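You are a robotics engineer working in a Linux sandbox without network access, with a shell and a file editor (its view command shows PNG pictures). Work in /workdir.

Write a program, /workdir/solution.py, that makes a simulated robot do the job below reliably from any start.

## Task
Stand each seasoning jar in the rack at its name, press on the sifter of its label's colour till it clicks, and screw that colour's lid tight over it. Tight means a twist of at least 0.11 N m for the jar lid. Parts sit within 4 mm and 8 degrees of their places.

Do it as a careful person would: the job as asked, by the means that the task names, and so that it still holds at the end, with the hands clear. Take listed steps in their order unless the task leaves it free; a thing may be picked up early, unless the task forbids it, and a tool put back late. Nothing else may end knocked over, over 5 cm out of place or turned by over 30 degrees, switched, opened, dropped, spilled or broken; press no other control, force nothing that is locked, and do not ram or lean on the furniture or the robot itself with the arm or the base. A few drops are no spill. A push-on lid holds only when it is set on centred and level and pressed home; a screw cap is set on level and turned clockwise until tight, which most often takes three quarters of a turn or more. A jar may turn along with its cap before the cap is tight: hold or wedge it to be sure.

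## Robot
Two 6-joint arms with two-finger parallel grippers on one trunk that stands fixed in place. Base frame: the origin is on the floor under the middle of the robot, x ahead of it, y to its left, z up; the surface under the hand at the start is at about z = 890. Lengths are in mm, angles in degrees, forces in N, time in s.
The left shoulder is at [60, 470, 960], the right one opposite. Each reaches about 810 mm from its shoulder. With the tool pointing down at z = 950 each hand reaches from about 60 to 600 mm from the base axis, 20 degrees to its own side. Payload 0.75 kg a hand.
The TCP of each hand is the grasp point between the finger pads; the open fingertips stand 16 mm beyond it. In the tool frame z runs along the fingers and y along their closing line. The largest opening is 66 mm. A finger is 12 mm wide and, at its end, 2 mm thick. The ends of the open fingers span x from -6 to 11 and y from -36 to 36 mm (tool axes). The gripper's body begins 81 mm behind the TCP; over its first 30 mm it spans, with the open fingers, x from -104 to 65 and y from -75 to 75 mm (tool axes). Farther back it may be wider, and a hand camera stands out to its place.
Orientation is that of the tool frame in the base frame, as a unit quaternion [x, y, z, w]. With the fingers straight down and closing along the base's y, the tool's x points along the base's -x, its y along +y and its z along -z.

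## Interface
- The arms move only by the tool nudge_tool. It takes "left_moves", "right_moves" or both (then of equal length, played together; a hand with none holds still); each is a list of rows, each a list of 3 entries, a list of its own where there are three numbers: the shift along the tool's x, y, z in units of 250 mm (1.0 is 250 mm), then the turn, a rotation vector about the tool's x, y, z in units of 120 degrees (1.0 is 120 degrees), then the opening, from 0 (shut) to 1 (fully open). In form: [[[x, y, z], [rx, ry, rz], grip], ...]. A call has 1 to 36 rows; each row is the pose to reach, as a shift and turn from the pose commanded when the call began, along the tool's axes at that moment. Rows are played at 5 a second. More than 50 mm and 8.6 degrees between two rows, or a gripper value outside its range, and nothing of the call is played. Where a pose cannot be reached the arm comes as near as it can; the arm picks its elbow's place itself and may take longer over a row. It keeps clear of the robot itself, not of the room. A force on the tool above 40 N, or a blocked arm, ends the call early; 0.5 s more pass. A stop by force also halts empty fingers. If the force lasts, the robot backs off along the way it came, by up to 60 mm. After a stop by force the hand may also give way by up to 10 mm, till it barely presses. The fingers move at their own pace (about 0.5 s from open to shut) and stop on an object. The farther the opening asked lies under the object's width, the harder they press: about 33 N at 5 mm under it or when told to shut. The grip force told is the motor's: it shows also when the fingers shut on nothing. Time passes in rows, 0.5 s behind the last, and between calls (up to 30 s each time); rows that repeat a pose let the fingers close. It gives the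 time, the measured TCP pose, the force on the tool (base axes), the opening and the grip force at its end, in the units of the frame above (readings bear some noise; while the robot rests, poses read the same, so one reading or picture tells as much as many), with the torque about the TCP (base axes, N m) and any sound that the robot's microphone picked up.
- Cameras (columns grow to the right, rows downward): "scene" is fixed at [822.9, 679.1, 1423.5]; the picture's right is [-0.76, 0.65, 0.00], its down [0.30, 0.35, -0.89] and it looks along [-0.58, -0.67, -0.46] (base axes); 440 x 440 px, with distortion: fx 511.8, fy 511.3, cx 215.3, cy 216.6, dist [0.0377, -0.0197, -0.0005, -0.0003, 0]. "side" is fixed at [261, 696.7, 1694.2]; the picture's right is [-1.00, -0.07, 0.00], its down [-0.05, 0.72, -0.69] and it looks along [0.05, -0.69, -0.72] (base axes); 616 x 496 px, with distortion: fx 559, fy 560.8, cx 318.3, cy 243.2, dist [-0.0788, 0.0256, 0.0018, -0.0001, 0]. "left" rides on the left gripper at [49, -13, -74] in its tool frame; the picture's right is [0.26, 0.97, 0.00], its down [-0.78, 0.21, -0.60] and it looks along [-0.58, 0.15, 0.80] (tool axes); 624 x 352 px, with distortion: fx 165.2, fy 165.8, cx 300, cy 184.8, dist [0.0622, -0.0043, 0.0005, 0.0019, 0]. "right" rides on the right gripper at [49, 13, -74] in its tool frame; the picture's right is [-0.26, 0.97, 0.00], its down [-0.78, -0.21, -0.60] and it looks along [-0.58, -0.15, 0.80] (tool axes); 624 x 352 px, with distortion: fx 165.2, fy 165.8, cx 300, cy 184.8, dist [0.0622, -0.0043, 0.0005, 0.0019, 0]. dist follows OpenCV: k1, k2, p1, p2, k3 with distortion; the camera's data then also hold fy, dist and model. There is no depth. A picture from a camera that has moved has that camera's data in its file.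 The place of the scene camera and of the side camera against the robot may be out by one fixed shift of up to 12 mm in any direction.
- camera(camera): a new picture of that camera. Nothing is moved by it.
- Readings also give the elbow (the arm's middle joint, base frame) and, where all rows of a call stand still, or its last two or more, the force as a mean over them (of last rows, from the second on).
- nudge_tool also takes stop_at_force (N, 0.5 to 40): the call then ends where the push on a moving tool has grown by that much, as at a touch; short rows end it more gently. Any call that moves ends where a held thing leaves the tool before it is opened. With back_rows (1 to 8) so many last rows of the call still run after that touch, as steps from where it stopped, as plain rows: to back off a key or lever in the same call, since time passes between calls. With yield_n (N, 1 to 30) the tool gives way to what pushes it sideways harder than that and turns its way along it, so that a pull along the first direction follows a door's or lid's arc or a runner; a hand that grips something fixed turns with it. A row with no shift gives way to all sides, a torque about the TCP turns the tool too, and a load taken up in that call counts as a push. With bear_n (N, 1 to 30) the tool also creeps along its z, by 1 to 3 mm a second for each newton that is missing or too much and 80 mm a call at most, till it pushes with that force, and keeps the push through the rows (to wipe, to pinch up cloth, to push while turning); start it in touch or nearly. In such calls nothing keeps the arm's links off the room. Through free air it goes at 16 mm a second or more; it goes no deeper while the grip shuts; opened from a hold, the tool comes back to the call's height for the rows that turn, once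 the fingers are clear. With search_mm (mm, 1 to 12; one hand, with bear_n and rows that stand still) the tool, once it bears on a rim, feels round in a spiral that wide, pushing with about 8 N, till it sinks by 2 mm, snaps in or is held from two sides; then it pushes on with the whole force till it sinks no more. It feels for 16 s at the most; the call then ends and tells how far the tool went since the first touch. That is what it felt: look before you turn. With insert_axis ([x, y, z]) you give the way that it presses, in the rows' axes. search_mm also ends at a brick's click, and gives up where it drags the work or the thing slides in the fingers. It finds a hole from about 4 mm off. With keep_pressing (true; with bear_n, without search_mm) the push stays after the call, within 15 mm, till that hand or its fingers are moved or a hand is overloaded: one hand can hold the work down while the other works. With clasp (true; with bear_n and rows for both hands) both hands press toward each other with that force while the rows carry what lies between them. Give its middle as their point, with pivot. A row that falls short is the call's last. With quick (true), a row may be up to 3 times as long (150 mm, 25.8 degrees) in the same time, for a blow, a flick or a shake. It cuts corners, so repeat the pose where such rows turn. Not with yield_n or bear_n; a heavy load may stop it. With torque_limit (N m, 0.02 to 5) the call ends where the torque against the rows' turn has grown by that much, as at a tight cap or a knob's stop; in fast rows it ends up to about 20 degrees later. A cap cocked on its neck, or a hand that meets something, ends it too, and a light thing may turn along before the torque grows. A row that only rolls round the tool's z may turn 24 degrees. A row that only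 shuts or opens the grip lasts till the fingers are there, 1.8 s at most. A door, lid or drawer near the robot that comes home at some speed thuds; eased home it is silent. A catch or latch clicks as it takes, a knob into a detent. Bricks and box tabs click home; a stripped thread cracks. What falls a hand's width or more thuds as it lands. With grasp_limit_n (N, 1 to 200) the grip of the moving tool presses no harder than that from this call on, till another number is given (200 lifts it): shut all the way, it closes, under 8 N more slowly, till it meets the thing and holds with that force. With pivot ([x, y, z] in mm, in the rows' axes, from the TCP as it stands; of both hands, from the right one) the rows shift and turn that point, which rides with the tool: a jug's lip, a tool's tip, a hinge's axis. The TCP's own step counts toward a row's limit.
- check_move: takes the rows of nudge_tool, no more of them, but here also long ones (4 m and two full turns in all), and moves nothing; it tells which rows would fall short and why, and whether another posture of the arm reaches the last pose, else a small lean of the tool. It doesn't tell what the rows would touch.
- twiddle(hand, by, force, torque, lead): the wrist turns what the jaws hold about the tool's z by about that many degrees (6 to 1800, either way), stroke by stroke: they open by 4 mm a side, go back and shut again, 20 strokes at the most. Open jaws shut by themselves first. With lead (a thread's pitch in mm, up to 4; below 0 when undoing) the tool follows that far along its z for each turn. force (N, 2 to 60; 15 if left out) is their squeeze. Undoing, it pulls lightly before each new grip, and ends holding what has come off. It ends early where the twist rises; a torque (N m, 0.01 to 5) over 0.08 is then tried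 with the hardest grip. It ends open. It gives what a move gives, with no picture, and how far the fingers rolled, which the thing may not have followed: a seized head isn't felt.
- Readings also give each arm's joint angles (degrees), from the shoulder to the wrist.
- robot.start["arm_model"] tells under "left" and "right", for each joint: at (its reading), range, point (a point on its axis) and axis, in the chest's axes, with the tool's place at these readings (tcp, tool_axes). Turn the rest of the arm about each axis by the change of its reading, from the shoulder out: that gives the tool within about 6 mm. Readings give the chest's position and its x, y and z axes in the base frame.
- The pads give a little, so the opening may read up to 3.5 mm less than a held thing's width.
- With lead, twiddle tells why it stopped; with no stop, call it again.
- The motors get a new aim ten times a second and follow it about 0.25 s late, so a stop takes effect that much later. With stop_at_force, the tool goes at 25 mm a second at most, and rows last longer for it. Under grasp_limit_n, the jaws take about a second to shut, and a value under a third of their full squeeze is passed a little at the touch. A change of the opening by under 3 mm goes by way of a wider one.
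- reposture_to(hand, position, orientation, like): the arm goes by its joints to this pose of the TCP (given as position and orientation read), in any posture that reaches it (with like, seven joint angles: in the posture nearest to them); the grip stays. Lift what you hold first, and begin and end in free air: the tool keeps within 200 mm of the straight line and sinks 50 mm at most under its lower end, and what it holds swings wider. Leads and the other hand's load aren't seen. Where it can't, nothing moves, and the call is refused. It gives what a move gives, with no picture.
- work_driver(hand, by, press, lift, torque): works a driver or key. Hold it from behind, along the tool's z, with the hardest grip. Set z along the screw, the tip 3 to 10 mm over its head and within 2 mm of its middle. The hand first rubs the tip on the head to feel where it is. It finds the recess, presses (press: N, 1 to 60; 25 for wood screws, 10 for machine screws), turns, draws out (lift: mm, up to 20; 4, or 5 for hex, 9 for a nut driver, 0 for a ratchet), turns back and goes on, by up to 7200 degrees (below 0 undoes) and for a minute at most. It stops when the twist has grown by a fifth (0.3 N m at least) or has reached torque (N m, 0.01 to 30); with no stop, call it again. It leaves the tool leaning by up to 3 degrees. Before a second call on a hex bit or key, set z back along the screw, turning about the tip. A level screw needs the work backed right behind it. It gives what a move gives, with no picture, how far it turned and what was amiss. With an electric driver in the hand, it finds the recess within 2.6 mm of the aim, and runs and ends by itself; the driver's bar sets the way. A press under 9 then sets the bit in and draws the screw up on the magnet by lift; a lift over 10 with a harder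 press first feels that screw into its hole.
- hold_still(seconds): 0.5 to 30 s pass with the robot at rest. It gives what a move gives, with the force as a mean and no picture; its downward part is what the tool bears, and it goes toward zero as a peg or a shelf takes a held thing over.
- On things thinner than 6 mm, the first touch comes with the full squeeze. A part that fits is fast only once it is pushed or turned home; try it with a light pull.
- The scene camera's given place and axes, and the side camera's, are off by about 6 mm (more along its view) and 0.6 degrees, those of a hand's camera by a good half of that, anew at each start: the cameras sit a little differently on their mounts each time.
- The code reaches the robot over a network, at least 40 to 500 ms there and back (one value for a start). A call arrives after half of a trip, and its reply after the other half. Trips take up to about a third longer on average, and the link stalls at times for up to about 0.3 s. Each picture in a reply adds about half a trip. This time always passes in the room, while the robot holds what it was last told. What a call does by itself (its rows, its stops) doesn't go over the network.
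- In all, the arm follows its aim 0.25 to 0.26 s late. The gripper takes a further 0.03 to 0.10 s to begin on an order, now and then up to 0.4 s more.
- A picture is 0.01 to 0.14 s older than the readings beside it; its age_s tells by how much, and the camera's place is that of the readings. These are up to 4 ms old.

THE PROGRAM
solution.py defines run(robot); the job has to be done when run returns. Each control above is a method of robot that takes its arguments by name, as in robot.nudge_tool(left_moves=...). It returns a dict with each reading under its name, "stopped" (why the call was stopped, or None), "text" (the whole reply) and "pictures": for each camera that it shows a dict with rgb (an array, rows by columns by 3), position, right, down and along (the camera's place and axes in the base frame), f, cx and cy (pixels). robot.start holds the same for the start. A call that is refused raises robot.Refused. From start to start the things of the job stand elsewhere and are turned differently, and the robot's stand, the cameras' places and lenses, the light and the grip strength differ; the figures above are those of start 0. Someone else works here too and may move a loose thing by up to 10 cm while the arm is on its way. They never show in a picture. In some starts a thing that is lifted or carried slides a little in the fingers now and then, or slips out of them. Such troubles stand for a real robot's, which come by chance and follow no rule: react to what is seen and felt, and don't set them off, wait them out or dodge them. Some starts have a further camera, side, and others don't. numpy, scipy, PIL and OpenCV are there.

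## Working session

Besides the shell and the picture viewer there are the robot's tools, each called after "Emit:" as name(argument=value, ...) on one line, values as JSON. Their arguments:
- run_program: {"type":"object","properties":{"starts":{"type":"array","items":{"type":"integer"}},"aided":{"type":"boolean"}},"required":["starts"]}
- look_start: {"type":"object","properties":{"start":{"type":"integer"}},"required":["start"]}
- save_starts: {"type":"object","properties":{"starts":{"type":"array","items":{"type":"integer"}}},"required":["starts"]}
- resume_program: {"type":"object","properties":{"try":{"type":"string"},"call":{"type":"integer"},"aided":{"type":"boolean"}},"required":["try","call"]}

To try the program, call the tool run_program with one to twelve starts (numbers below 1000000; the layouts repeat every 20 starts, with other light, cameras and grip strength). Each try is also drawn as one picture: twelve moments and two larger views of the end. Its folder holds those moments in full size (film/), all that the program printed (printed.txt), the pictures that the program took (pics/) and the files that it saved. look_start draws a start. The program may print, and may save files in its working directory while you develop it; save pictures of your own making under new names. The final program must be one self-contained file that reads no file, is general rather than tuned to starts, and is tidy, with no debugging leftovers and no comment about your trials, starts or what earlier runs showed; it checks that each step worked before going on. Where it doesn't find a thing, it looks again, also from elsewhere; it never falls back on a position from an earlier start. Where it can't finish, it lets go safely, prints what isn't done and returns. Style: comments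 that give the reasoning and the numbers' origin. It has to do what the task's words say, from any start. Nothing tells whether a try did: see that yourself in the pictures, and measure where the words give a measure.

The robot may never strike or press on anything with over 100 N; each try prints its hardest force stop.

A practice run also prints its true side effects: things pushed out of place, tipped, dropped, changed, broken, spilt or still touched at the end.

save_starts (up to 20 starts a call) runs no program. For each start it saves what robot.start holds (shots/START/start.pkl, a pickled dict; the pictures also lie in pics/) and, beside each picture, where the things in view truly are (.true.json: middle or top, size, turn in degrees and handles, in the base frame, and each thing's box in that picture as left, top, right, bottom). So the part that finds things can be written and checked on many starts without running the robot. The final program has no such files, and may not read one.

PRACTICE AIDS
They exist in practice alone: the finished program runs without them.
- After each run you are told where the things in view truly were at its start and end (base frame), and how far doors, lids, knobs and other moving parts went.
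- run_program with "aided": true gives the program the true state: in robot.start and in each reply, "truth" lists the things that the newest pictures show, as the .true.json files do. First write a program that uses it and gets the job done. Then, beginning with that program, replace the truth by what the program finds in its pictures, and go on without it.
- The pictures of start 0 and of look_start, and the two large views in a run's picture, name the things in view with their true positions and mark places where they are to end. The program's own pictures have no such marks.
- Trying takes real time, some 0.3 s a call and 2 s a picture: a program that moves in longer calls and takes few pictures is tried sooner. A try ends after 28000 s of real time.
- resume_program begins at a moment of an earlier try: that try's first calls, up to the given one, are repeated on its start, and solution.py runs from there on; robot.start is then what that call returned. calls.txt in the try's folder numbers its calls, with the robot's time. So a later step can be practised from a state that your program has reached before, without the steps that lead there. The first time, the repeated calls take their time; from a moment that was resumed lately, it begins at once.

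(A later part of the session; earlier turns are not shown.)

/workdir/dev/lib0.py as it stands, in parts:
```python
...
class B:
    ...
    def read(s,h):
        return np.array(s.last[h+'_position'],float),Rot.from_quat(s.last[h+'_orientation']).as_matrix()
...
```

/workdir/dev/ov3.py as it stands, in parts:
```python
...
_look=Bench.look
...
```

```bash
cd /workdir; cat src/f_bench.py src/g_plan.py
```

```text
# ----------------------------------------------------------------------------------- looking

# Where the left hand looks from (TCP, heading and lean in degrees); the right one mirrors it.
# Together the views cover the counter within reach, from above all that stands there, and
# their postures differ enough to show each joint's error.  The first ones span the middle.
STATIONS = [((360, 130, 1120), -20, 25), ((440, 130, 1110), -15, 25), ((400, 60, 1060), -70, 30),
            ((290, 130, 1080), -20, 10), ((280, 300, 1080), -20, 10), ((350, 340, 1090), -10, 15),
            ((420, 340, 1090), -10, 20), ((490, 320, 1080), -10, 30)]
PARKED = ((300, 380, 1080), -20, 10)  # clear of the other arm's work
CRUISE = 1005.0  # the lowest TCP on a way: a hand passes over crockery, a jar over the rack
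BENDS = (0, 35, -35, 70, -70)  # how far a way may swerve round a tall thing
SHIFTS = [(0, 0, 0), (-40, -50, -20), (-30, 50, -10)]  # of the stations, from sweep to sweep
# In pictures a true fit scores 0.75 as a rule and 0.5 at the worst.  The best wrong fit of a
# wide search gets up to 0.6, and an outline that its thing has left 0.3.
CHANCE, THERE, GONE = 0.5, 0.42, 0.3
SURE = 0.3  # the belief to act on: two good views, or a few fair ones


def station(side, at, heading, lean):
    sign = 1 if side == "left" else -1
    return tool_pose(np.multiply(at, (1, sign, 1)), sign * heading * DEG, lean * DEG)


class Bench:
    """The two arms, and what their cameras have shown of the things on the counter."""

    def __init__(self, robot):
        self.scene = Scene()
        self.arms = [Arm(robot, side, self.scene) for side in SHOULDER]
        self.rack, self.parts = None, {}  # parts by kind and colour
        self.shifts = itertools.cycle(SHIFTS)
        self.ground = []  # places where things have stood, so that the counter lies between them

    def things(self, but=None):
        return [thing for thing in [self.rack, *self.parts.values()] if thing and thing is not but]

    def travel(self, arm, goal, opening=None):
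        """Go to a pose, as low as the things between allow: a slipping load then falls least."""
        for other in self.arms:
            if other is not arm:
                self.park(other)
        points = arm.fingers.points(max(arm.opening, opening or 0))
        if arm.load:
            points = np.vstack([points, carry(arm.load.local, arm.load.foot)])
        start = arm.tool.world()
        across = pose((0, 0, np.arctan2(*(goal - start)[1::-1, 3])))[:3, 1]
        for height, bend in itertools.product(np.arange(CRUISE, CRUISE + 120, 8), BENDS):
            a, b = (raised(T, max(0, height - T[2, 3])) for T in (start, goal))
            middle = pose(at=bend * across) @ arm.path(a, b, [0.5])[0]
            corners = [a, middle, b] if bend else [a, b]
            # Only a load is worth a detour, and not toward the kitchen's things at the back.
            if bend and not (arm.load and middle[0, 3] < max(a[0, 3], b[0, 3])):
                continue
            way = [arm.within_reach(T) for leg in itertools.pairwise(corners)
                   for T in arm.path(*leg, np.linspace(0, 1, 30))]
            if room(np.array([carry(T, points) for T in way]), self.things(arm.load)).min() > 13:
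                break
        else:
            corners = [a, b]
        arm.go(*corners, goal, opening=opening)

    def park(self, arm):
        now, goal = arm.tool.world(), station(arm.side, *PARKED)
        if apart(now, goal) > 80:
            arm.go(raised(now, max(0, goal[2, 3] - now[2, 3])), goal)

    def look(self, arm):
        """Take a picture, correct all that it shows, and seek what is missing in it."""
        view = arm.picture()
        if arm.opening > 0:
            self.scene.update(view, arm.camera, [arm.fingers], [])
        if not (arm.calibrated and self.rack.belief):
            self.find_rack(arm, view)
        if not arm.calibrated:
            return view
        near = [thing for thing in self.things() if thing.in_sight > np.linalg.norm(
            carry(thing.world(), np.array([0, 0, thing.height / 2])) - view.pose[:3, 3])]
        for thing in self.things():
            thing.seen = thing.shown = 0.0
        self.scene.update(view, arm.camera, near, self.things() + [arm.fingers])
        for thing in near:
            thing.belief = np.clip(thing.belief + thing.shown * (thing.seen - CHANCE), 0, 1)
            if thing.shown > 0.6 and thing.seen < GONE:
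                thing.belief = 0
        self.discover(arm, view)
        return view

    def find_rack(self, arm, view):
        """The rack lies level on the counter, so one view of it also places the camera."""
        # A rack turned the wrong way round, its plates right, can score as much as 0.74.
        fits, wanted = rack_candidates(view, [arm.fingers]), 0.77
        if arm.calibrated:
            racked = [part for part in self.parts.values() if part.root() is self.rack]
            fits, wanted = moved_racks(view, self.rack, racked, [arm.fingers]), 0.65
        score, found = max(fits, key=lambda fit: fit[0], default=(0, None))
        if score < wanted:
            return
        there = found.world()
        if not self.rack:
            self.rack = self.scene.add(found, np.zeros(6))
        if not self.rack.belief:
            self.scene.put(self.rack, None, levelled(there), spreads((50, 50, 0), (0, 0, 10)))
        self.scene.sighted(self.rack, arm.camera, there, spreads(2, (2, 1, 0.7)))
        view.pose, arm.calibrated, self.rack.belief = arm.camera.world(), True, SURE

    def discover(self, arm, view):
        """Seek the parts that are still unknown, in doubt, or gone from their places."""
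        sure = [thing for thing in self.things() if thing.belief >= SURE or thing.parent]
        screens, fits = sure + [arm.fingers], []
        for kind, colour in itertools.product((Jar, Sifter, Lid), HUES):
            if self.parts.get((kind, colour)) not in sure:
                fits += [(*fit, kind) for fit in candidates(view, kind, colour, screens)]
                if kind is Jar and self.ground:  # after the survey, it may have fallen
                    fits += [(*fit, kind) for fit in fallen_candidates(view, colour, screens)]
        for score, found, kind in sorted(fits, key=lambda fit: -fit[0]):
            key, there = (kind, found.colour), found.world()
            free = room(carry(there, found.core), sure, 30.0) > found.radius - 4
            known = self.parts.get(key)
            if free and known not in sure and score - CHANCE > 0.1 + (known.belief if known else 0):
                if type(known) is not type(found):
                    self.parts[key] = self.scene.add(found, np.zeros(6))
                part = self.parts[key]
                self.scene.put(part, None, there, spreads(20, 20) * part.play)
                # The fit tells nothing of the motions that the counter was taken to rule out.
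                self.scene.sighted(part, arm.camera, there,
                                   np.where(part.play, spreads(2, 4) * part.play, spreads(50, 90)))
                part.belief = min(score - CHANCE, 0.8 * SURE)  # one view alone can deceive
                sure.append(part)

    def look_from(self, arm, T):
        self.travel(arm, T, OPEN)
        self.look(arm)

    def look_at(self, at, turn):
        """Look at a place from the nearer arm, so that it shows ahead of the fingers."""
        arm = min(self.arms, key=lambda arm: np.linalg.norm(at - SHOULDER[arm.side]))
        heading = arm.bearing(at) + turn * DEG
        self.look_from(arm, tool_pose((at[0] - 60 * np.cos(heading), at[1] - 60 * np.sin(heading),
                                       COUNTER + 180), heading, 25 * DEG))

    def sweep(self):
        """Look from each station in turn; the caller stops when it has seen enough."""
        shift = next(self.shifts)
        for arm in self.arms:
            for at, heading, lean in STATIONS:
                yield self.look_from(arm, station(arm.side, np.add(at, shift), heading, lean))

    def survey(self):
        """Look over the whole counter.  Only the rack calibrates an arm, so it must be found."""
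        for _ in range(2):
            list(self.sweep())
            if all(arm.calibrated for arm in self.arms):
                self.ground = [thing.world()[:2, 3] for thing in self.things() if thing.belief >= SURE]
                return
        raise Trouble("the rack was not found")

    def locate(self, find):
        """The thing that find() gives, once it is surely where it is thought to be."""
        for number, _ in enumerate(itertools.chain([None], self.sweep())):
            thing = find()
            if thing and (thing.belief or not number):
                for turn in (0, 45, -45):
                    if thing.belief < SURE:
                        self.look_at(thing.world()[:3, 3], turn)
                if thing.belief >= SURE:
                    return thing
        raise Trouble("it was not found")
# ---------------------------------------------------------------------------------- planning

PINCH = (4, 0, 10)  # where the pads take a part, in the tool frame: near their tips
LEANS, HEADINGS = np.arange(0, 56, 5) * DEG, np.arange(72) * 5 * DEG
# The hand's poses round a point that it pinches, by lean and heading.
GRIPS = np.array([[tool_pose((0, 0, 0), heading, lean) @ inv(pose(at=PINCH)) for heading in HEADINGS]
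                  for lean in LEANS])
# A fallen jar is stood up in a grip on its neck.  Where the hand can't get at the neck, it takes
# the body from either end and lays the jar down elsewhere.
NECK_GRIPS = [Fallen.jar @ raised(grip, Jar.pinch) for grip in GRIPS[5:, ::18].reshape(-1, 4, 4)]
BODY_GRIPS = [pose(at=(x, 0, Fallen.pinch)) @ grip for x in (-14, 0, 10)
              for grip in GRIPS[::2, ::36].reshape(-1, 4, 4)]


def cramped(space):
    """The cost of passing things closely; the hand's place is good to some 3 mm."""
    return np.where(space > 3, ((12 - space).clip(0) / 4) ** 2, np.inf)


class Planner(Bench):
    """Chooses arm and grip.  Neither arm spans the counter, unless its hand leans far out."""

    veer = 0.0  # the hand's favoured turn against the arm; a step that failed tries another

    def postures(self, arm, part, at, lift):
        """By lean and heading, with the part at a pose: the arm's stretch when it has lifted
        the part, the hand's turn against the arm, and the room that the open hand has."""
        poses = raised(at, part.pinch) @ GRIPS
        wrist = poses[..., :3, 3] - HAND * poses[..., :3, 2] + (0, 0, lift) - arm.base.local[:3, 3]
        stretch = np.linalg.norm(wrist, axis=-1)
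        turn = wrap(yaw_of(at) + HEADINGS - arm.bearing(at[:3, 3]))
        possible = (stretch < REACH) & (np.abs(turn) < 80 * DEG)
        hand = arm.fingers.points(part.opening)
        points = hand @ poses[possible][:, :3, :3].transpose(0, 2, 1) + poses[possible][:, None, :3, 3]
        others = [thing for thing in self.things(part) if thing.parent is None
                  or np.linalg.norm((thing.world() - at)[:2, 3]) > 10]  # not what it goes onto
        space = np.zeros(possible.shape)
        space[possible] = np.minimum(room(points, others),
                                     points[:, hand[:, 2] < -40, 2].min(1) - COUNTER)
        return stretch, turn, space

    def strain(self, arm, part, at):
        """A nearly straight arm is hard to steer, and a folded one comes near its own base."""
        stretch, turn, space = self.postures(arm, part, at, 25)
        return ((np.maximum(stretch - 565, 280 - stretch).clip(0) / 15) ** 2
                + ((turn - self.veer) / (45 * DEG)) ** 2 + cramped(space))

    def leg(self, arm, part, start, goal):
        """The best way for an arm to carry a part: its cost, the grip, and the part's turn."""
        # A lean of 25 degrees keeps the hand off the tall things behind, and the view open.
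        cost = (self.strain(arm, part, start)[:, :, None] + self.strain(arm, part, goal)[:, None]
                + ((LEANS / DEG - 25)[:, None, None] / 10) ** 2)
        turns = HEADINGS - HEADINGS[:, None]
        if isinstance(part, Jar):  # it is square
            cost[:, np.abs(wrap(turns, np.pi / 2)) > DEG] = np.inf
        lean, i, j = np.unravel_index(cost.argmin(), cost.shape)
        return cost.min(), raised(GRIPS[lean, i], part.pinch), pose((0, 0, turns[i, j]))

    def free_spots(self, part, arms):
        """Poses to put a part down in, with their costs, the best for these arms first.

        They lie among the places where parts have stood, and not behind the rack's middle,
        since the kitchen's other things stand there.
        """
        ground = np.array(self.ground)
        grid = np.array(list(itertools.product(*(np.arange(a - 10, b, 8) for a, b in
                                                 zip(ground.min(0), ground.max(0))))))
        edges = ConvexHull(ground).equations
        grid = grid[((grid @ edges[:, :2].T + edges[:, 2]).max(1) < 10)
                    & (grid[:, 0] < self.rack.world()[0, 3] - 20)]
        yaws = yaw_of(self.rack.world()) + np.array([0, 30, 60] if isinstance(part, Jar) else [0]) * DEG
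        spots = np.array([standing(at, yaw) for at in grid for yaw in yaws])
        feet = np.array([carry(spot, part.foot) for spot in spots])
        tight = cramped(room(feet, self.things(part)) - 4)
        far = np.max([np.linalg.norm(spots[:, :3, 3] - SHOULDER[arm.side], axis=1) for arm in arms], 0)
        order = np.argsort(tight + ((far - 560).clip(0) / 60) ** 2)
        return [(tight[k], spots[k]) for k in order if tight[k] < np.inf]

    def plan(self, part, goal):
        """Arm, grip, turn, and a spot on the counter if the part has to change hands there."""
        start, ways = part.world(), []
        for arm in self.arms:
            cost, grip, turn = self.leg(arm, part, start, goal)
            ways.append((cost, arm, grip, turn, None))
        if min(way[0] for way in ways) > 6:
            first, second = (min(self.arms, key=lambda arm: arm.stretch(T)) for T in (start, goal))
            for tight, spot in self.free_spots(part, (first, second))[:36:3]:
                cost, grip, turn = self.leg(first, part, start, spot)
                cost += 4 + tight + self.leg(second, part, spot, goal)[0]
                ways.append((cost, first, grip, turn, spot))
        cost, *way = min(ways, key=lambda way: way[0])
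        if cost == np.inf:
            raise Trouble(f"no hand can take the {part} to its place")
        return way

    def awkwardness(self, arm, part, T):
        """The cost of any one pose of the hand, with room to open round a part."""
        stretch = arm.stretch(raised(T, 25))
        if stretch > REACH or T[2, 2] > -np.cos(LEANS[-1] + DEG):
            return np.inf
        # The wrist keeps within its joints' ranges and stays bent, down here and on the way.
        wrist = [arm.readings_for(P)[3:] / DEG for P in (T, raised(T, CRUISE - T[2, 3]))]
        used = (np.abs(np.subtract(wrist, (0, 68, 0))) / (100, 52, 160)).max()
        points = carry(T, arm.fingers.points(part.opening))
        if used > 1 or points[:, 0].max() > max(x for x, _ in self.ground) + 70:
            return np.inf  # the kitchen's other things stand at the back
        space = min(room(points, self.things(part)), points[:, 2].min() - COUNTER + 3)
        return cramped(space) + 3 * used**2 + (max(0, stretch - 550) / 15) ** 2

    def best_grip(self, part, at, grips):
        return min(((self.awkwardness(arm, part, at @ grip), arm, grip)
                    for arm in self.arms for grip in grips), key=lambda way: way[0])

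    def spot_for(self, arm):
        """Where to put the load down: at worst where it was taken; a fallen jar so that its
        neck can be gripped."""
        part, now = arm.load, arm.tool.world()
        spots, ways = self.free_spots(part, [arm]), [(99, part.origin)]
        for _, spot in spots[::len(spots) // 80 + 1]:
            for turn in range(0, 360, 30):
                at = spot @ pose((0, 0, turn * DEG))
                cost = self.awkwardness(arm, part, at @ inv(part.local))
                if cost < np.inf:
                    cost += cramped(room(carry(at, part.foot), self.things(part)) - 4)
                    ways.append((cost + apart(now, at @ inv(part.local)) / 200, at))
        if isinstance(part, Fallen):
            ways = [(cost + min(self.best_grip(part, at, NECK_GRIPS)[0], 50), at)
                    for cost, at in ways]
        return min(ways, key=lambda way: way[0])[1]

    def plan_strokes(self, lid):
        """Arm, grip at the start of a stroke, and the stroke's angle, for the fewest strokes."""
        ways, sink = [], lid.local[2, 3] - LID_HOME
        for arm in self.arms:
            at = pose((0, 0, arm.bearing(lid.world()[:3, 3])), lid.world()[:3, 3])
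            stretch, _, space = self.postures(arm, lid, raised(at, -sink), sink)
            for lean, fine in enumerate((stretch < REACH - 8) & (space > 5)):
                # Up to 13 steps, 65 degrees, to either side of the arm's own direction.
                ahead, behind = (np.argmin(np.append(fine[side * np.arange(14)], False)) - 1
                                 for side in (1, -1))
                if ahead + behind >= 6:
                    ways.append((144 / (ahead + behind) + LEANS[lean] / (12 * DEG), arm,
                                 inv(lid.world()) @ raised(at, lid.pinch) @ GRIPS[lean, ahead],
                                 HEADINGS[ahead + behind]))
        if not ways:
            raise Trouble(f"no hand can turn the {lid}")
        return min(ways, key=lambda way: way[0])[1:]
```

```bash
cd /workdir; cat src/h_job.py
```

```text
# --------------------------------------------------------------------------------------- job

HOVER = 45.0  # above a grip, the whole part shows ahead of the fingers
RISE = 7.0  # a load is lined up this far over a rim, more than the joints' steps scatter
# Heights over the jar's underside, measured in pictures: the underside of a sifter that has
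# clicked, and that of a lid where it meets the thread and where it is tight.
SIFTER_HOME, THREAD_START, LID_HOME = 70.4, 65.5, 58.5
PITCH = 3.4  # the lid sinks by this in a turn
# The twist at which a stroke stops: the 0.11 N m asked, and nearly as much again since the
# motors' friction blurs the reading.  A grip of 24 N bears it, and still lets the lid find
# its own axis between the pads.
TWIST, LID_GRIP = 0.2, 24


def swung(T, axis, angle):
    """T turned about the upright line through a point."""
    return pose((0, 0, angle), axis) @ pose(at=-axis) @ T


class Job(Planner):
    def part(self, kind, colour):
        return self.locate(lambda: self.parts.get((kind, colour)))

    def sees(self, arm, part, doubt=spreads(0.25, 0.3)):
        """Look whether a part is where it is thought to be, give or take a doubt.

        A load mostly sits fast, and a wider doubt would let it drift with the pictures' noise.
        So it counts as slid only if it fits worse than before, and clearly better farther off.
        """
        wanted, wide = max(THERE, part.seen - 0.12), spreads(4, 5) * (doubt > 0)
        self.scene.loosen(part, doubt, part.pinch)
        view = self.look(arm)
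        twin, screens = type(part)(part.colour, part.world()), self.things(part) + [arm.fingers]
        if part.seen < wanted and match(view, twin, screens, wide, 0.2) > part.seen + 0.08:
            self.scene.loosen(part, wide, part.pinch)
            self.look(arm)
        if part.seen < THERE:
            part.belief = 0
        return part.seen >= THERE

    def check(self, arm, part, *doubt):
        if not self.sees(arm, part, *doubt):
            raise Trouble(f"the {part} is not where it was thought to be")

    def approach(self, arm, part, grip):
        """Bring the open fingers round a part.  Someone may move it while they are on the way."""
        planned = part.world()
        hover = raised(planned @ grip, HOVER)
        if type(part) is Jar:  # from straight above, its labels would show edge-on
            hover = pose(at=25 * np.cross((0, 0, 1), hover[:3, 1])) @ hover
        self.travel(arm, hover, part.opening)
        for height, tolerance in ((HOVER, 4), (0, 1.5)):
            self.check(arm, part, spreads(1.5, 2) * part.play)
            moved = inv(planned) @ part.world()
            if np.linalg.norm(moved[:3, 3]) > 12 or np.linalg.norm(turn_of(moved)) > 15 * DEG:
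                raise Trouble(f"the {part} has been moved")
            goal = arm.within_reach(raised(part.world() @ grip, height))
            if apart(arm.tool.world(), goal) > 15:
                arm.go(goal, pace=15)
            if arm.settle(arm.tool, goal, spreads(tolerance, tolerance)) > 4:
                raise Trouble(f"the {arm.side} hand does not get to the {part}")
            if height:
                arm.go(part.world() @ grip, pace=15)

    def pick(self, arm, part, grip):
        self.approach(arm, part, grip)
        arm.grip(0, grasp_limit_n=200)
        if not arm.holds(part):
            part.belief = 0
            raise Trouble(f"the fingers missed the {part}")
        part.origin = levelled(part.world())
        self.scene.put(part, arm.tool, inv(arm.tool.world()) @ part.world(), np.zeros(6))
        arm.load, arm.heard = part, ""
        arm.go(raised(arm.tool.world(), 20), pace=15)
        self.check(arm, part, spreads(1, 0.7))

    def release(self, arm, parent, local, doubt):
        """Open the fingers and leave upward; the part now rests at this pose."""
        part, arm.load = arm.load, None
        self.scene.put(part, parent, local, doubt)
        arm.play(arm.aims_along([arm.tool.world()] * 2), free=False)  # else the hand springs off
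        arm.grip(part.opening)
        arm.go(raised(arm.tool.world(), 35), pace=15)

    def lower(self, arm, height):
        """Dip on until the load's underside is at this height; tells how much is left."""
        for _ in range(3):
            left = arm.load.world()[2, 3] - height
            if left > 0.8:
                arm.dip(left + 1.5, onward=True)
        self.sees(arm, arm.load)
        return arm.load.world()[2, 3] - height

    def set_down(self, arm, spot):
        """The dips are gentle, so even a load that no longer shows well is put down."""
        part = arm.load
        self.travel(arm, raised(spot, 15) @ inv(part.local))
        self.sees(arm, part)
        arm.settle(part, arm.shoulder_arc(spot, 12), spreads(4, 2))
        arm.dip(max(1, part.world()[2, 3] - COUNTER - 3))
        self.lower(arm, COUNTER)
        self.release(arm, None, levelled(part.world()), spreads(3, 2) * part.play)
        self.look(arm)

    def fetch(self, part, goal):
        """Take a part in the hand that reaches goal(); gives that arm and the turned goal."""
        for _ in range(3):
            arm, grip, turn, spot = self.plan(self.locate(lambda: part), goal())
            self.pick(arm, part, grip)
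            if spot is None:
                return arm, lambda: goal() @ turn
            self.set_down(arm, spot @ turn)
        raise Trouble(f"the {part} did not get within reach")

    def line_up(self, arm, goal, rise):
        """Hold the load so that a dip by rise brings it to goal(); tells whether that worked."""
        part = arm.load
        arm.go(arm.shoulder_arc(goal(), rise) @ inv(part.local), pace=10)
        # A jar has 1.4 mm and 3 degrees of play in its pocket, and the caps no more on the jar.
        tolerance = spreads((0.5, 0.5, 2.5), (1.2, 1.2, 0.8 if isinstance(part, Jar) else 5))
        for slack in (1.4, 1.6, 1.8, 2):
            arm.settle(part, arm.shoulder_arc(goal(), rise), tolerance)
            self.check(arm, part)
            miss = difference(part.world(), arm.shoulder_arc(goal(), rise))
            if np.abs(miss / tolerance).max() < slack:
                return True
        return False

    def put_in(self, arm, goal, onto, rim, depth):
        """Dip the load into or over a thing, whose rim it meets at this height above goal().

        It is sent on by depth below the rim, and is in once it has gone half of that.  A miss
        only rests it on the rim.  The pictures are least sure along the arm, so later tries
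        aim a little short and a little beyond.
        """
        def aim():
            return pose(at=shift * outward) @ goal()

        def over_rim():
            return (part.world() - goal())[2, 3] - rim

        part, outward = arm.load, pose((0, 0, arm.bearing(goal()[:3, 3])))[:3, 0]
        self.travel(arm, raised(goal(), rim + RISE + 12) @ inv(part.local))
        self.check(arm, part)
        if max(onto.seen, self.rack.seen) < THERE:
            self.rack.belief = 0
            raise Trouble(f"the {onto} is not where it was thought to be")
        for shift in (0, 0, 0, 0.9, -0.9, 0, 0, 1.6, -1.6):
            if not self.line_up(arm, aim, rim + RISE):
                continue
            arm.dip(max(1, over_rim() - 2.5))
            if np.hypot(*(part.world() - aim())[:2, 3]) > 1.6:  # another joint has slipped
                continue
            arm.dip(over_rim() + depth, onward=True)
            self.check(arm, part)
            if over_rim() < -depth / 2 or arm.clicked():
                return
        raise Trouble(f"the {part} does not fit the {onto}")

    def stand_up(self, fallen):
        """One move toward standing a fallen jar up.  Only the grip tells neck from foot."""
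        # Of a jar that leans, the upper end is tried as the neck.
        upward = max(fallen.alike(), key=lambda T: T[2, 2] + 2 * T[2, 0] * (abs(T[2, 0]) > 0.2)
                     + 0.1 * T[:3, 0] @ fallen.local[:3, 0])
        base = upward @ Fallen.jar
        if tilt_of(base) < 7 * DEG:  # it has landed on its feet, be it in or on the rack
            level = min((0, Rack.floor, Rack.height), key=lambda z: abs(COUNTER + z - base[2, 3]))
            jar = Jar(fallen.colour, raised(levelled(base), level))
            self.parts[Jar, jar.colour] = self.scene.add(jar, spreads(3, 3) * jar.play)
            jar.belief = fallen.belief
            return
        self.scene.put(fallen, None, upward, spreads(1, 1))
        cost, arm, grip = self.best_grip(fallen, upward, NECK_GRIPS)
        at_end = cost < 8
        if not at_end:
            cost, arm, grip = self.best_grip(fallen, upward, BODY_GRIPS)
        if cost == np.inf:
            raise Trouble(f"no hand can take the {fallen}")
        self.pick(arm, fallen, grip)
        if at_end and arm.fingers.gap < 2 * fallen.radius:
            jar = Jar(fallen.colour, fallen.local @ Fallen.jar, arm.tool)
            jar.origin = fallen.origin
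            arm.load = self.parts[Jar, jar.colour] = self.scene.add(jar, spreads(1, 1))
        elif at_end:
            self.scene.put(fallen, arm.tool, fallen.local @ pose((0, 0, np.pi)), spreads(1, 1))
        self.set_down(arm, self.spot_for(arm))

    def standing_jar(self, colour):
        jar = self.part(Jar, colour)
        if isinstance(jar, Fallen):  # seen from one side, a label fits more than one attitude
            for turn in (-60, 60):
                self.look_at(jar.world()[:3, 3], turn)
        for _ in range(5):
            jar = self.part(Jar, colour)
            if not isinstance(jar, Fallen):
                return jar
            self.stand_up(jar)
        raise Trouble(f"the {colour} jar does not stand up")

    def rack_jar(self, colour):
        jar, seat = self.standing_jar(colour), self.rack.seat(colour)
        self.locate(lambda: self.rack)
        if jar.parent is self.rack:
            return
        mouth = raised(seat, Rack.height - Rack.floor)
        arm, goal = self.fetch(jar, lambda: self.rack.world() @ mouth)
        self.put_in(arm, goal, self.rack, 0, 8)
        self.lower(arm, COUNTER + Rack.floor)  # if it binds, it slides home once it is let go
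        self.release(arm, self.rack, seat, spreads((0.8, 0.8, 0.2), (0.3, 0.3, 2)))
        self.confirm(arm, jar)

    def confirm(self, arm, part):
        """See that a part has stayed where it was let go."""
        self.look(arm)
        if part.shown > 0.2 and part.seen < GONE:
            self.lose(part)
            raise Trouble(f"the {part} did not stay in its place")

    def lose(self, part):
        """A part has gone; it is first sought right under where it was."""
        self.scene.put(part, None, levelled(part.world()), spreads(3, 4) * part.play)
        part.belief, part.fast, part.wound = 0, False, 0.0

    def leave_sifter(self, arm):
        sifter = arm.load
        self.release(arm, self.parts[Jar, sifter.colour], pose(at=(0, 0, SIFTER_HOME)),
                     spreads(0.3, (0.5, 0.5, 0)))
        sifter.fast = arm.clicked()
        if not sifter.fast:  # it has sprung off again, and lies loose on the neck
            self.scene.loosen(sifter, spreads((1, 1, 3), (2, 2, 0)))
        self.confirm(arm, sifter)

    def press_sifter(self, colour):
        sifter, jar = self.part(Sifter, colour), self.parts[Jar, colour]
        if sifter.fast:
            return
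        self.locate(lambda: self.rack)
        arm, mouth = self.fetch(sifter, lambda: raised(jar.world(), Jar.height))
        self.put_in(arm, mouth, jar, 0, 6)
        resting = arm.aim
        for force in (4, 8, 12, 16):  # much more would slide the fingers down the sifter
            if not arm.clicked():
                arm.play([resting + arm.pressing(arm.tool.world(), force)] * 3, free=False)
        if arm.clicked():
            self.leave_sifter(arm)
        if not sifter.fast:
            raise Trouble(f"the {sifter} has not clicked")

    def screw_lid(self, colour):
        lid, jar = self.parts.get((Lid, colour)), self.parts[Jar, colour]
        self.locate(lambda: self.rack)
        if not lid or lid.parent is not jar:
            lid = self.part(Lid, colour)
            self.set_lid(lid, jar)
        self.tighten(lid, jar)

    def set_lid(self, lid, jar):
        arm, thread = self.fetch(lid, lambda: raised(jar.world(), THREAD_START))
        rim = SIFTER_HOME + Sifter.height - THREAD_START
        self.put_in(arm, thread, jar, rim, rim + 1.5)
        if self.lower(arm, thread()[2, 3]) > 3.5:
            raise Trouble(f"the {lid} does not reach the thread")
        self.release(arm, jar, pose(at=(0, 0, THREAD_START)), spreads((0.5, 0.5, 1.5), (1, 1, 0)))
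        self.confirm(arm, lid)

    def tighten(self, lid, jar):
        """Turn the lid in strokes.  The square pocket keeps the jar from turning along."""
        arm, grip, stroke = self.plan_strokes(lid)
        self.approach(arm, lid, grip)
        stops = 0
        for _ in range(int(1200 * DEG / stroke) + 2):
            arm.grip(0, free=False, grasp_limit_n=LID_GRIP)
            if not arm.holds(lid):
                raise Trouble(f"the fingers missed the {lid}")
            start, axis = arm.tool.world(), lid.world()[:3, 3]
            angles = np.linspace(0, stroke, int(stroke / (5 * DEG)) + 1)
            arm.play(arm.aims_along([raised(swung(start, axis, -a), -PITCH * a / (2 * np.pi))
                                     for a in angles[1:]], 2), free=False, torque_limit=TWIST)
            turned = yaw_of(start @ inv(arm.tool.world()))
            stops = stops + 1 if arm.reply["stopped"] else 0
            self.note_stroke(arm, lid, turned)
            arm.play(arm.aims_along([arm.tool.world()] * 2), free=False)
            arm.grip(lid.opening)
            lid.local[2, 3] = max(LID_HOME, lid.local[2, 3] - PITCH * turned / (2 * np.pi))
            lid.wound += turned
            # A cocked lid stops too, but early and high up; the thread is two turns long.
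            down = lid.wound > 600 * DEG or lid.local[2, 3] < LID_HOME + 1.5
            if stops > 1 and turned < 30 * DEG and down:
                return arm.go(raised(arm.tool.world(), 35), pace=15)
            home = lid.world() @ grip
            arm.play(arm.aims_along([swung(home, axis, -a) for a in
                                     np.linspace(turned, 0, int(abs(turned) / (7 * DEG)) + 2)] + [home]))
            self.check(arm, lid, spreads((0.2, 0.2, 0.5), 0))
            arm.settle(arm.tool, lid.world() @ grip, spreads(2, 2))
        raise Trouble(f"the {lid} does not come tight")

    def note_stroke(self, arm, lid, turned):
        pass

    def free_hands(self):
        """After a trouble: put down what is still held, open, and rise clear."""
        for arm in self.arms:
            part = arm.load
            if isinstance(part, Sifter) and arm.clicked():
                self.leave_sifter(arm)
            elif part and arm.holds(part):
                self.set_down(arm, self.spot_for(arm))
            elif part:
                arm.load = None
                self.lose(part)
            if arm.opening == 0:
                arm.grip(OPEN)
            if arm.tool.world()[2, 3] < CRUISE - 5:
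                arm.go(raised(arm.tool.world(), CRUISE - arm.tool.world()[2, 3]), pace=15)

    def withdraw(self):
        for arm in self.arms:
            self.park(arm)

    def attempt(self, veers, step, *arguments):
        """Try a step once for each veer, each time from free hands; tells whether it was done."""
        for veer in veers:
            self.veer = veer * DEG
            try:
                self.free_hands()
                step(*arguments)
                return True
            except (Trouble, self.arms[0].robot.Refused) as trouble:
                print(*step.__name__.split("_"), *arguments, "-", trouble)
        return False


def run(robot):
    job = Job(robot)
    if not job.attempt((0, 0), job.survey):
        print("Not done: nothing was moved, since the rack was not found.")
        return
    seats = {colour: job.rack.world() @ job.rack.seat(colour) for colour in HUES}
    jars = [part.world() for part in job.parts.values() if isinstance(part, Jar)]
    # The pocket farthest from the jars is filled first, so that no jar need pass over another.
    # The lids farthest from both arms come first, as the hand needs the most room there.
    far_first = sorted(HUES, key=lambda c: -sum(np.linalg.norm((seats[c] - T)[:3, 3]) for T in jars))
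    inner_first = sorted(HUES, key=lambda c: -min(arm.stretch(seats[c]) for arm in job.arms))
    failed = set()
    for step, colours, lack in ((job.rack_jar, far_first, "is not in the rack"),
                                (job.press_sifter, far_first, "has no sifter"),
                                (job.screw_lid, inner_first, "has no tight lid")):
        left = [colour for colour in colours if colour not in failed]
        # A part that is hemmed in gets a second round, when the others are out of the way.
        for veers in ((0, 0, 40, -40), (0, 70, -70, 0)):
            left = [colour for colour in left if not job.attempt(veers, step, colour)]
        for colour in left:
            failed.add(colour)
            print(f"Not done: the {colour} jar {lack}; any later step on it is left out.")
    job.attempt((0, 0), job.withdraw)
```

```bash
cd /workdir; cat dev/topple.py dev/fp.py dev/ov3.py dev/rp.py; ls runs | tail -30; cat runs/021_start157/printed.txt | head -50
```

```text
# dev only: lets jars fall, to practise standing them up; stops after the jars
_done=set(); _put=Job.put_in
def _topple(s,arm,goal,onto,rim,depth):
    part=arm.load
    if type(part) is Jar and part.colour not in _done:
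        _done.add(part.colour)
        rnd=np.random.default_rng(int(abs(part.world()[0,3]+part.world()[1,3])*10)); xmin=min(x for x,_ in s.ground)
        if len(_done)==2:
            spots=[T for c,T in s.free_spots(part,[arm]) if c<.3 and np.linalg.norm(T[:3,3]-SHOULDER[arm.side])<540 and T[0,3]>xmin+45]
            for _ in range(400):
                spot=spots[rnd.integers(len(spots))]; way=rnd.uniform(0,2*np.pi)
                R=pose(38*DEG*np.array([np.cos(way),np.sin(way),0]))@pose((0,0,yaw_of(part.world())+rnd.uniform(-1,1)))
                P=pose(at=spot[:3,3]+(0,0,26))@R; T=P@inv(part.local)
                if s.awkwardness(arm,part,T)<4: break
        else:
            for _ in range(100):
                P=blend(part.world(),goal(),rnd.uniform(.4,.95)); P[2,3]=COUNTER+rnd.uniform(42,55); P[:2,3]+=rnd.normal(size=2)*8; T=P@inv(part.local)
                if room(carry(P,part.foot),s.things(part))>10 and P[0,3]>xmin+40: break
        _t('TOPPLE',brief(P))
        s.travel(arm,raised(T,10)); arm.go(T,pace=10)
        arm.load=None; arm.grip(OPEN); arm.go(raised(arm.tool.world(),50),pace=10); arm.load=part; arm.opening=0; arm.grip(0)
    return _put(s,arm,goal,onto,rim,depth)
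_topple.__name__='put_in'; Job.put_in=_topple
def _skip(s,c): pass
Job.press_sifter=_skip; Job.screw_lid=_skip
_rj=Job.rack_jar; _n={}
def rack_jar(s,c):
    _n[c]=_n.get(c,0)+1
    if _n[c]>8 or (len(_done)>2 and c not in _done): print('skip',c); return
    _rj(s,c)
Job.rack_jar=rack_jar
# passive replay with the current source: fp.py RUN loss_call colour last_call
exec(open('/workdir/dev/replay.py').read())
r=Replay(sys.argv[1]); loss,c,last=int(sys.argv[2]),sys.argv[3],int(sys.argv[4]); job=Job(r); A={a.side:a for a in job.arms}
name={'red':'chilli','yellow':'sesame','green':'seaweed','blue':'sea salt'}[c]+' jar'
while r.n<last:
    n,kw,_=r.old[r.n]
    if r.n==34: job.ground=[t.world()[:2,3] for t in job.things() if t.belief>=SURE]
    if r.n==loss: job.lose(job.parts[Jar,c])
    if n!='camera':
        a=A['left' if 'left_moves' in kw else 'right']; a.take(r.pop()); a.opening=kw[a.side+'_moves'][-1][2]*66; continue
    if 34<r.n<loss: r.pop(); continue
    job.look(A[kw['camera']]); p=job.parts.get((Jar,c))
    if r.n>loss:
        t=[t for t in r.last_truth if t['name']==name]; W=p.world()
        if not t: continue
        t=t[0]; F=type(p) is Fallen
        print(r.n,p,'bel %.2f seen %.2f/%.1f'%(p.belief,p.seen,p.shown),(carry(W,np.array([0,0,22. if F else 39]))-t['centre']).round(),'tilt %.0f/%d'%(np.arccos(abs(W[2,0 if F else 2]))/DEG,t['tilt']))
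        if p.belief>=SURE:
            if F:
                p.local=max(p.alike(), key=lambda T: T[2, 2] + T[2, 0] * (abs(T[2, 0]) > 0.2)+ 0.1 * T[:3, 0] @ p.local[:3, 0]); t0=time.time()
                for G in (NECK_GRIPS,BODY_GRIPS):
                    k,a,g=job.best_grip(p,p.world(),G); print('   grip %.1f'%k,a.side,(a.readings_for(p.world()@g)/DEG).round(),'%.1fs'%(time.time()-t0))
            break
# overlay with the run's own code: ov3.py RUN n1,n2 [x0,y0,x1,y1] [zoom]
exec(open('/workdir/dev/rp.py').read())
want=[int(a) for a in argv[1].split(',')]; ims=[]; K=int(argv[3]) if len(argv)>3 else 2
_pic=Arm.picture
def pic(s): s.view=_pic(s); return s.view
Arm.picture=pic
_look=Bench.look
def look(s,a):
    _look(s,a); n=len(r.log)
    if n in want:
        raw=np.clip(a.view.rgb*200,0,255).astype(np.uint8)
        im=draw(a.view,raw,[t for t in s.things() if t.shown]+[a.fingers],s.things()+[a.fingers],K)
        if len(argv)>2: x0,y0,x1,y1=[K*int(x) for x in argv[2].split(',')]; im=im[y0:y1,x0:x1].copy()
        cv2.putText(im,str(n),(5,30),0,1,(0,255,255),2); ims.append(im)
    if n>=max(want): raise End()
Bench.look=look
go()
nc=2 if ims[0].shape[1]>560 else 3
while len(ims)%nc: ims.append(ims[0]*0)
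M=np.vstack([np.hstack(ims[i:i+nc]) for i in range(0,len(ims),nc)])
if M.shape[1]>1700: M=cv2.resize(M,None,fx=1700/M.shape[1],fy=1700/M.shape[1],interpolation=cv2.INTER_AREA)
cv2.imwrite('/tmp/m_%s.png'%RUN[-3:],M)
# replay a run with its own solution.py; exec this, add hooks, then call go()
import sys,pickle; argv=sys.argv[1:]; RUN=argv[0]
exec(compile(open('/workdir/runs/%s/solution.py'%RUN).read(),'sol','exec'))
_s=open('/workdir/dev/core.py').read(); exec(_s[_s.index('def tcp'):])
_s=open('/workdir/dev/replay.py').read(); exec(_s[_s.index('class End'):])
r=Replay(RUN)
def go():
    try: run(r)
    except End: pass
017_start137
017_start138
017_start139
017_start140
017_start141
017_start142
017_start143
017_start144
018_start128
018_start129
019_start145
019_start146
019_start147
019_start148
019_start149
019_start150
020_start148
020_start151
020_start152
020_start153
020_start154
020_start155
021_start148
021_start151
021_start152
021_start153
021_start154
021_start156
021_start157
021_start158
38 rack jar red - the red jar has been moved
72 rack jar red - the red jar left the fingers
114 rack jar yellow - the yellow jar left the fingers
208 rack jar yellow - it was not found
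286 rack jar yellow - it was not found
408 rack jar yellow - it was not found
422 rack jar green - the green jar left the fingers
skip blue
583 rack jar yellow - it was not found
660 rack jar yellow - it was not found
783 rack jar yellow - it was not found
985 rack jar yellow - it was not found
Not done: the yellow jar is not in the rack; any later step on it is left out.
cpu 1375
wall {'nudge_tool': array([ 558.  , 2414.25, 7855.  ]), 'camera': array([428.  , 522.99,   0.  ])}
```

```bash
cd /workdir; export OMP_NUM_THREADS=1 OPENBLAS_NUM_THREADS=1; cat dev/trace.py; grep -n "" runs/021_start157/trace.txt | sed -n 1,60p | cut -c1-220; ls runs/021_start157
```

```text
_run=run; _TR=[]; _R=[None]
def _t(*a): _TR.append('%d '%len(_R[0].log)+' '.join(str(x) for x in a))
def _tru(t):
    if not _R[0].last_truth: return ''
    n={'Jar':{'red':'chilli','yellow':'sesame','green':'seaweed','blue':'sea salt','seasoning':''}[t.colour]+' jar','Lid':'jar lid','Sifter':'jar sifter','Rack':'seasoning rack'}[type(t).__name__.replace('Fallen','Jar')]
    c=carry(t.world(),np.array([0,0,t.height/2])); L=[u for u in _R[0].last_truth if u['name']==n]
    if not L: return '-'
    u=min(L,key=lambda u:np.linalg.norm(c-u['centre'])); return 'e-t %s z%s y%s t%s'%((c-u['centre']).round(1),u['centre'][2],u['yaw'],u.get('tilt'))
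def _nm(x): return x.side if isinstance(x,Arm) else str(x) if isinstance(x,(Thing,str)) else ''
def _wrap(cls,name,before=None,after=None):
    f=getattr(cls,name)
    def g(s,*a,**k):
        if before: before(s,*a,**k)
        try: r=f(s,*a,**k)
        except Trouble as e:
            if name in('rack_jar','press_sifter','screw_lid','free_hands'): _t('!!TROUBLE',name,e); print(len(_R[0].log),end=' ')
            raise
        if after: after(s,r,*a,**k)
        return r
    g.__name__=name; setattr(cls,name,g)
for _n in ('rack_jar','press_sifter','screw_lid'):
    _wrap(Job,_n,lambda s,*a,_n=_n:_t('=====',_n,*a,'time',max(x.reply['time'] for x in s.arms)))
for _n in ('pick','set_down','release','put_in','stand_up','tighten','look_at','lose'):
    _wrap(Job,_n,lambda s,*a,_n=_n:_t('--',_n,*[_nm(x) for x in a]))
_wrap(Job,'free_hands')
_wrap(Job,'line_up',None,lambda s,r,a,g,rise:_t('lined',r,'off',(a.load.world()-g())[:3,3].round(1)))
_wrap(Job,'plan',None,lambda s,r,*a:_t('plan',r[0].side,'lean',round(180-tilt_of(r[1])/DEG),'turn',round(yaw_of(r[2])/DEG),'spot',None if r[3] is None else brief(r[3])))
_wrap(Job,'plan_strokes',None,lambda s,r,*a:_t('strokes',r[0].side,'lean',round(180-tilt_of(r[1])/DEG),'stroke',round(r[2]/DEG)))
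_wrap(Bench,'look',None,lambda s,r,a:_t('look',a.side[0],' '.join('%s%s%d/%d'%(t.colour[0],type(t).__name__[0],t.seen*10,t.shown*10) for t in s.things() if t.shown>.15),*(['|',brief(a.load.world()),_tru(a.load)] if a.load else [])))
_wrap(Job,'check',None,lambda s,r,a,p,*d:a.load or _t('   at',brief(p.world()),_tru(p),'pinch',carry(inv(p.world())@a.tool.world(),np.array(PINCH,float)).round(1)))
_wrap(Job,'confirm',None,lambda s,r,a,p:_t('   placed',p.local[:3,3].round(1),brief(p.world()),_tru(p)))
_wrap(Arm,'settle',None,lambda s,r,*a:_t('settle %.1f'%r,'stretch %d'%s.stretch(s.tool.world())))
_wrap(Arm,'dip',None,lambda s,r,*a,**k:_t('dip %.1f'%a[0],brief(s.load.world()),_tru(s.load),'F',s.reply[s.side+'_ft_force']))
_wrap(Arm,'grip',None,lambda s,r,*a,**k:a[0]==0 and _t('shut',s.fingers.gap,s.reply[s.side+'_grasp_force']))
_wrap(Arm,'take',None,lambda s,r,p:(p.get('heard') or p.get('stopped')) and _t('*',p.get('heard'),p.get('stopped'),'gap',s.fingers.gap))
if hasattr(Job,'note_stroke'): Job.note_stroke=lambda s,a,lid,turned:_t('stroke %.0f'%(turned/DEG),'M',a.reply[a.side+'_moment'],'F',a.reply[a.side+'_ft_force'],'wind',(a.wind_up()/DEG).round(1),'z %.1f'%lid.local[2,3],_tru(lid),'rack',_tru(s.rack))
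def run(robot):
    r=_R[0]=robot if hasattr(robot,'old') and type(robot).__name__=='Replay' else Rec(robot); t0=_tm.process_time()
    try: _run(r)
    finally:
        print('cpu %d'%(_tm.process_time()-t0))
        if type(r).__name__!='Replay': open('trace.txt','w').write('\n'.join(_TR)+'\n'); r.save()
1:3 look l sR8/10 gJ8/10 rS8/10 rJ7/10
2:5 look l sR8/7
3:7 look l sR9/9 rS7/3 gS8/7
4:9 look l sR8/4 gJ8/10 rS8/10 rJ6/7 gS7/10 bS8/10 yJ8/10
5:11 look l gJ7/10 rS6/4 rJ5/10 bS8/10 yJ7/10 bJ7/10
6:13 look l gJ8/10 rS7/6 rJ5/10
7:15 look l sR8/3 rJ5/6
8:17 look l 
9:20 look r sR9/10 rS7/7 yL8/9 yS7/4
10:22 look r sR9/7 yL7/3 bL8/10
11:24 look r sR9/8 rS8/10 gS7/3 bS8/10 yS7/10
12:26 look r sR9/6 rS7/7 gS8/10 bS8/10 yL7/7 yS8/10 rL8/10 gL7/10
13:28 look r yL8/10 bL7/5 rL8/10 gL7/10
14:30 look r sR9/9 yL8/10 bL8/10 rL8/10 gL7/6
15:32 look r sR9/6 yL8/8 bL8/10 rL7/3
16:34 look r bL8/4
17:34 ===== rack_jar red time 55.5
18:34 plan left lean 25 turn -90 spot (323.8 -72.9 890.0 y120.8 t0.0)
19:34 -- pick left red jar 
20:37 look l sR8/1 rS8/10 rJ0/10 gS7/6 bS5/2 yS2/2
21:38 look l sR8/1 rS7/10 rJ7/10 gS5/6 bS1/2 yS2/2
22:38    at (437.3 243.7 890.0 y54.2 t0.0) e-t [-6.7  0.7  0. ] z929.0 y144.0 t0 pinch [-44.9   1.7 115.9]
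23:38 !!TROUBLE rack_jar the red jar has been moved
24:38 ===== rack_jar red time 64.3
25:38 plan left lean 25 turn -90 spot (299.8 -80.9 890.0 y120.7 t0.0)
26:38 -- pick left red jar 
27:40 look l gJ8/6 rS8/10 rJ7/10 gS5/3 bS5/2 yS3/3
28:40    at (436.9 242.1 890.0 y54.4 t0.0) e-t [-7.1 -0.9  0. ] z929.0 y144.0 t0 pinch [ -1.3  26.1 114.8]
29:41 settle 0.3 stretch 429
30:43 look l rS8/6 rJ7/10
31:43    at (437.0 241.8 890.0 y54.4 t0.0) e-t [-7.  -1.2  0. ] z929.0 y144.0 t0 pinch [-0.6 -0.2 70.3]
32:43 settle 0.5 stretch 405
33:44 shut 35.8 33.1
34:46 look l rS8/10 rJ7/10 | (435.3 240.6 907.4 y53.7 t0.4) e-t [-5.9 -0.5 -0.6] z947.0 y143.0 t1
35:46 -- set_down left 
36:48 look l sR8/4 rS5/1 rJ8/10 gS8/4 yL2/5 | (297.3 -81.4 908.4 y30.4 t0.6) e-t [-2.1 -1.3  0.4] z947.0 y120.0 t1
37:49 settle 0.4 stretch 553
38:50 dip 8.8 (297.5 -81.8 891.0 y30.9 t0.4) e-t [-1.6 -1.   1. ] z929.0 y120.0 t1 F [-5.3, 12.8, -0.8]
39:51 dip 2.5 (297.7 -82.2 890.9 y30.9 t0.3) e-t [-2.5 -1.4  0.9] z929.0 y120.0 t1 F [-1.9, 4.9, 3.6]
40:52 dip 2.4 (298.0 -82.3 891.2 y30.9 t0.3) e-t [-2.1 -1.5  1.2] z929.0 y120.0 t1 F [-7.2, 12.8, 1.7]
41:53 dip 2.7 (298.6 -83.8 891.5 y30.9 t0.3) e-t [-1.6 -1.8  0.5] z930.0 y120.0 t1 F [-0.2, 0.8, 7.5]
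42:54 look l sR8/4 rJ7/10 gS7/5 yL4/8 | (298.2 -82.8 891.3 y31.0 t0.8) e-t [-2.  -1.3  0.3] z930.0 y120.0 t1
43:54 -- release left   
44:58 look l sR8/5 rJ8/10 gS7/4 yL5/10 gL6/4
45:58 plan right lean 25 turn -90 spot None
46:58 -- pick right red jar 
47:61 look r sR9/7 rS7/10 rJ6/10 gS6/3 bS5/3 yL8/5 yS5/5
48:61    at (299.2 -83.0 890.0 y31.0 t0.0) e-t [-0.8 -1.   0. ] z929.0 y120.0 t0 pinch [-20.6 -13.8 114.2]
49:62 settle 0.1 stretch 443
50:64 look r sR8/7 rS6/5 rJ7/10 gS4/1 bS5/2 yS6/5
51:64    at (299.2 -83.2 890.0 y30.6 t0.0) e-t [-0.8 -1.2  0. ] z929.0 y120.0 t0 pinch [-0.2  0.3 69.8]
52:64 settle 0.3 stretch 421
53:65 shut 35.8 33.3
54:67 look r sR9/6 rJ7/10 bS3/1 yL6/1 | (299.0 -84.0 906.1 y30.4 t0.9) e-t [-1.1 -1.3 -0.9] z946.0 y120.0 t1
55:67 TOPPLE (351.9 -91.5 943.7 y17.0 t0.5)
56:72 !!TROUBLE rack_jar the red jar left the fingers
57:72 -- lose red jar
58:73 ===== rack_jar red time 130.2
59:73 -- look_at  
60:75 look r sR9/9 rS7/7 rJ6/10 gS8/10 bS8/10 yL8/10
calls.txt
film
film.png
log.pkl
pics
printed.txt
solution.py
trace.txt
```

```bash
cd /workdir; export OMP_NUM_THREADS=1 OPENBLAS_NUM_THREADS=1; grep -n "" runs/021_start157/trace.txt | sed -n 100,150p | cut -c1-200; timeout 500 python3 dev/ov3.py 021_start157 117,119,121,123
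```

```text
100:115 ===== rack_jar yellow time 196.3
101:115 -- look_at  
102:117 look l sR7/3 gJ8/10 rS7/7 bS8/10 yJ0/10 bJ8/10 yS0/10
103:117 -- look_at  
104:119 look l sR8/7 gJ7/10 rS8/8 yJ0/10 yS0/8
105:119 -- look_at  
106:121 look l gJ8/10 rS7/10 bS7/10 yF6/10 bJ8/10 yS0/7
107:123 look l sR8/7 gJ8/10 rS8/10 gS6/4 bS6/2 yF-1/7 yS0/6
108:123 -- look_at  
109:125 look l sR8/7 gJ8/10 rS7/10 gS7/10 bS8/10 yF5/10 bJ6/4 yS0/4
110:125 -- look_at  
111:127 look l sR8/5 gJ8/7 rS8/10 gS5/3 bS7/6 yF0/8 yS4/10
112:127 -- look_at  
113:129 look l sR8/7 rS7/10 gS7/10 bS7/10 yF0/10 bJ8/10 yS6/6
114:131 look l sR8/8 gJ8/7 rJ8/10
115:131 -- look_at  
116:133 look l sR8/8 gJ8/10 rS7/10 gS7/10 bS8/10 yF4/10 bJ7/5 yS4/9
117:133 -- look_at  
118:135 look l sR8/4 gJ8/6 rS8/10 gS6/5 bS8/8 yF0/8 bJ7/7 yS4/10
119:135 -- look_at  
120:137 look l sR8/7 rS7/10 gS7/10 bS7/10 yF0/10 bJ8/10 yS1/2
121:139 look l sR8/7 rJ6/10 gS7/4 yL4/8 gL4/1
122:139 -- look_at  
123:141 look l sR8/8 gJ8/10 rS7/10 gS7/10 bS8/10 yF4/10 bJ7/5 yS4/9
124:141 -- look_at  
125:143 look l sR8/4 gJ7/6 rS8/10 gS6/5 bS8/8 yF0/8 bJ8/8 yS3/10
126:143 -- look_at  
127:145 look l sR8/7 rS6/6 gS7/10 bS3/1 yF0/10 bJ8/10
128:147 look l sR8/8 rS7/10 gS7/8 bS8/10 bJ8/10 yS6/10
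129:147 -- look_at  
130:149 look l sR7/8 gJ8/10 rS7/10 gS7/7 bS8/10 yF4/10 bJ8/10 yS2/7
131:149 -- look_at  
132:151 look l sR8/2 gJ6/5 rS8/10 gS7/10 bS8/10 yF-1/2 bJ8/10 yS8/10
133:151 -- look_at  
134:153 look l sR8/8 rS7/10 gS7/10 bS7/10 yF3/10 bJ8/10 yS4/8
135:155 look l sR7/2 gJ6/5 gS6/4 bS6/4 yF0/8 bJ8/10 yS5/2
136:155 -- look_at  
137:157 look l sR8/8 gJ8/10 rS7/10 gS7/10 bS8/10 yF5/10 bJ7/4 yS4/8
138:157 -- look_at  
139:159 look l sR8/5 gJ8/7 rS8/10 gS5/2 bS7/5 yJ6/7 yS4/10
140:159 -- look_at  
141:161 look l sR8/8 rS7/10 gS6/6 yF6/10 bJ8/10 yS4/1
142:163 look l sR8/1 gJ7/10 rS8/10 gS6/4 bS7/6 yF1/10 bJ6/4 yS5/7
143:165 look l sR7/7 gJ8/10 yF4/3
144:167 look l sR8/1
145:170 look r sR9/7 rS8/10 rJ6/10 gS7/6 bS7/5 bJ5/3 yL8/10 yS8/9 rL7/5 gL6/5
146:170 -- look_at  
147:173 look l sR8/7 gJ8/10 rS6/6 gS6/6 bS8/10 yF0/10 bJ8/10 yS2/6
148:173 -- look_at  
149:175 look l sR7/3 rS7/6 gS7/10 bS8/10 yF3/8 bJ8/10
150:175 -- look_at  
cpu 16Traceback (most recent call last):
  File "/workdir/dev/ov3.py", line 17, in <module>
    go()
    ~~^^
  File "<string>", line 8, in go
  File "sol", line 1755, in run
  File "sol", line 1678, in run
  File "sol", line 1653, in attempt
  File "sol", line 1788, in rack_jar
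  File "sol", line 1730, in g
  File "sol", line 1533, in rack_jar
  File "sol", line 1436, in fetch
  File "sol", line 1730, in g
  File "sol", line 1393, in pick
  File "sol", line 1380, in approach
  File "sol", line 1730, in g
  File "sol", line 1369, in check
  File "sol", line 1361, in sees
  File "sol", line 661, in match
  File "sol", line 483, in __init__
AttributeError: 'NoneType' object has no attribute 'pose'
```

```bash
cd /workdir; export OMP_NUM_THREADS=1 OPENBLAS_NUM_THREADS=1; python3 - <<'E'
s=open('dev/ov3.py').read()
s=s.replace("_look(s,a); n=len","v=_look(s,a); n=len").replace("    if n>=max(want): raise End()\n","    if n>=max(want): raise End()\n    return v\n")
open('dev/ov3.py','w').write(s)
E
timeout 500 python3 dev/ov3.py 021_start157 117,119,121,125
```

```text
38 rack jar red - the red jar has been moved
72 rack jar red - the red jar left the fingers
114 rack jar yellow - the yellow jar left the fingers
cpu 56
```

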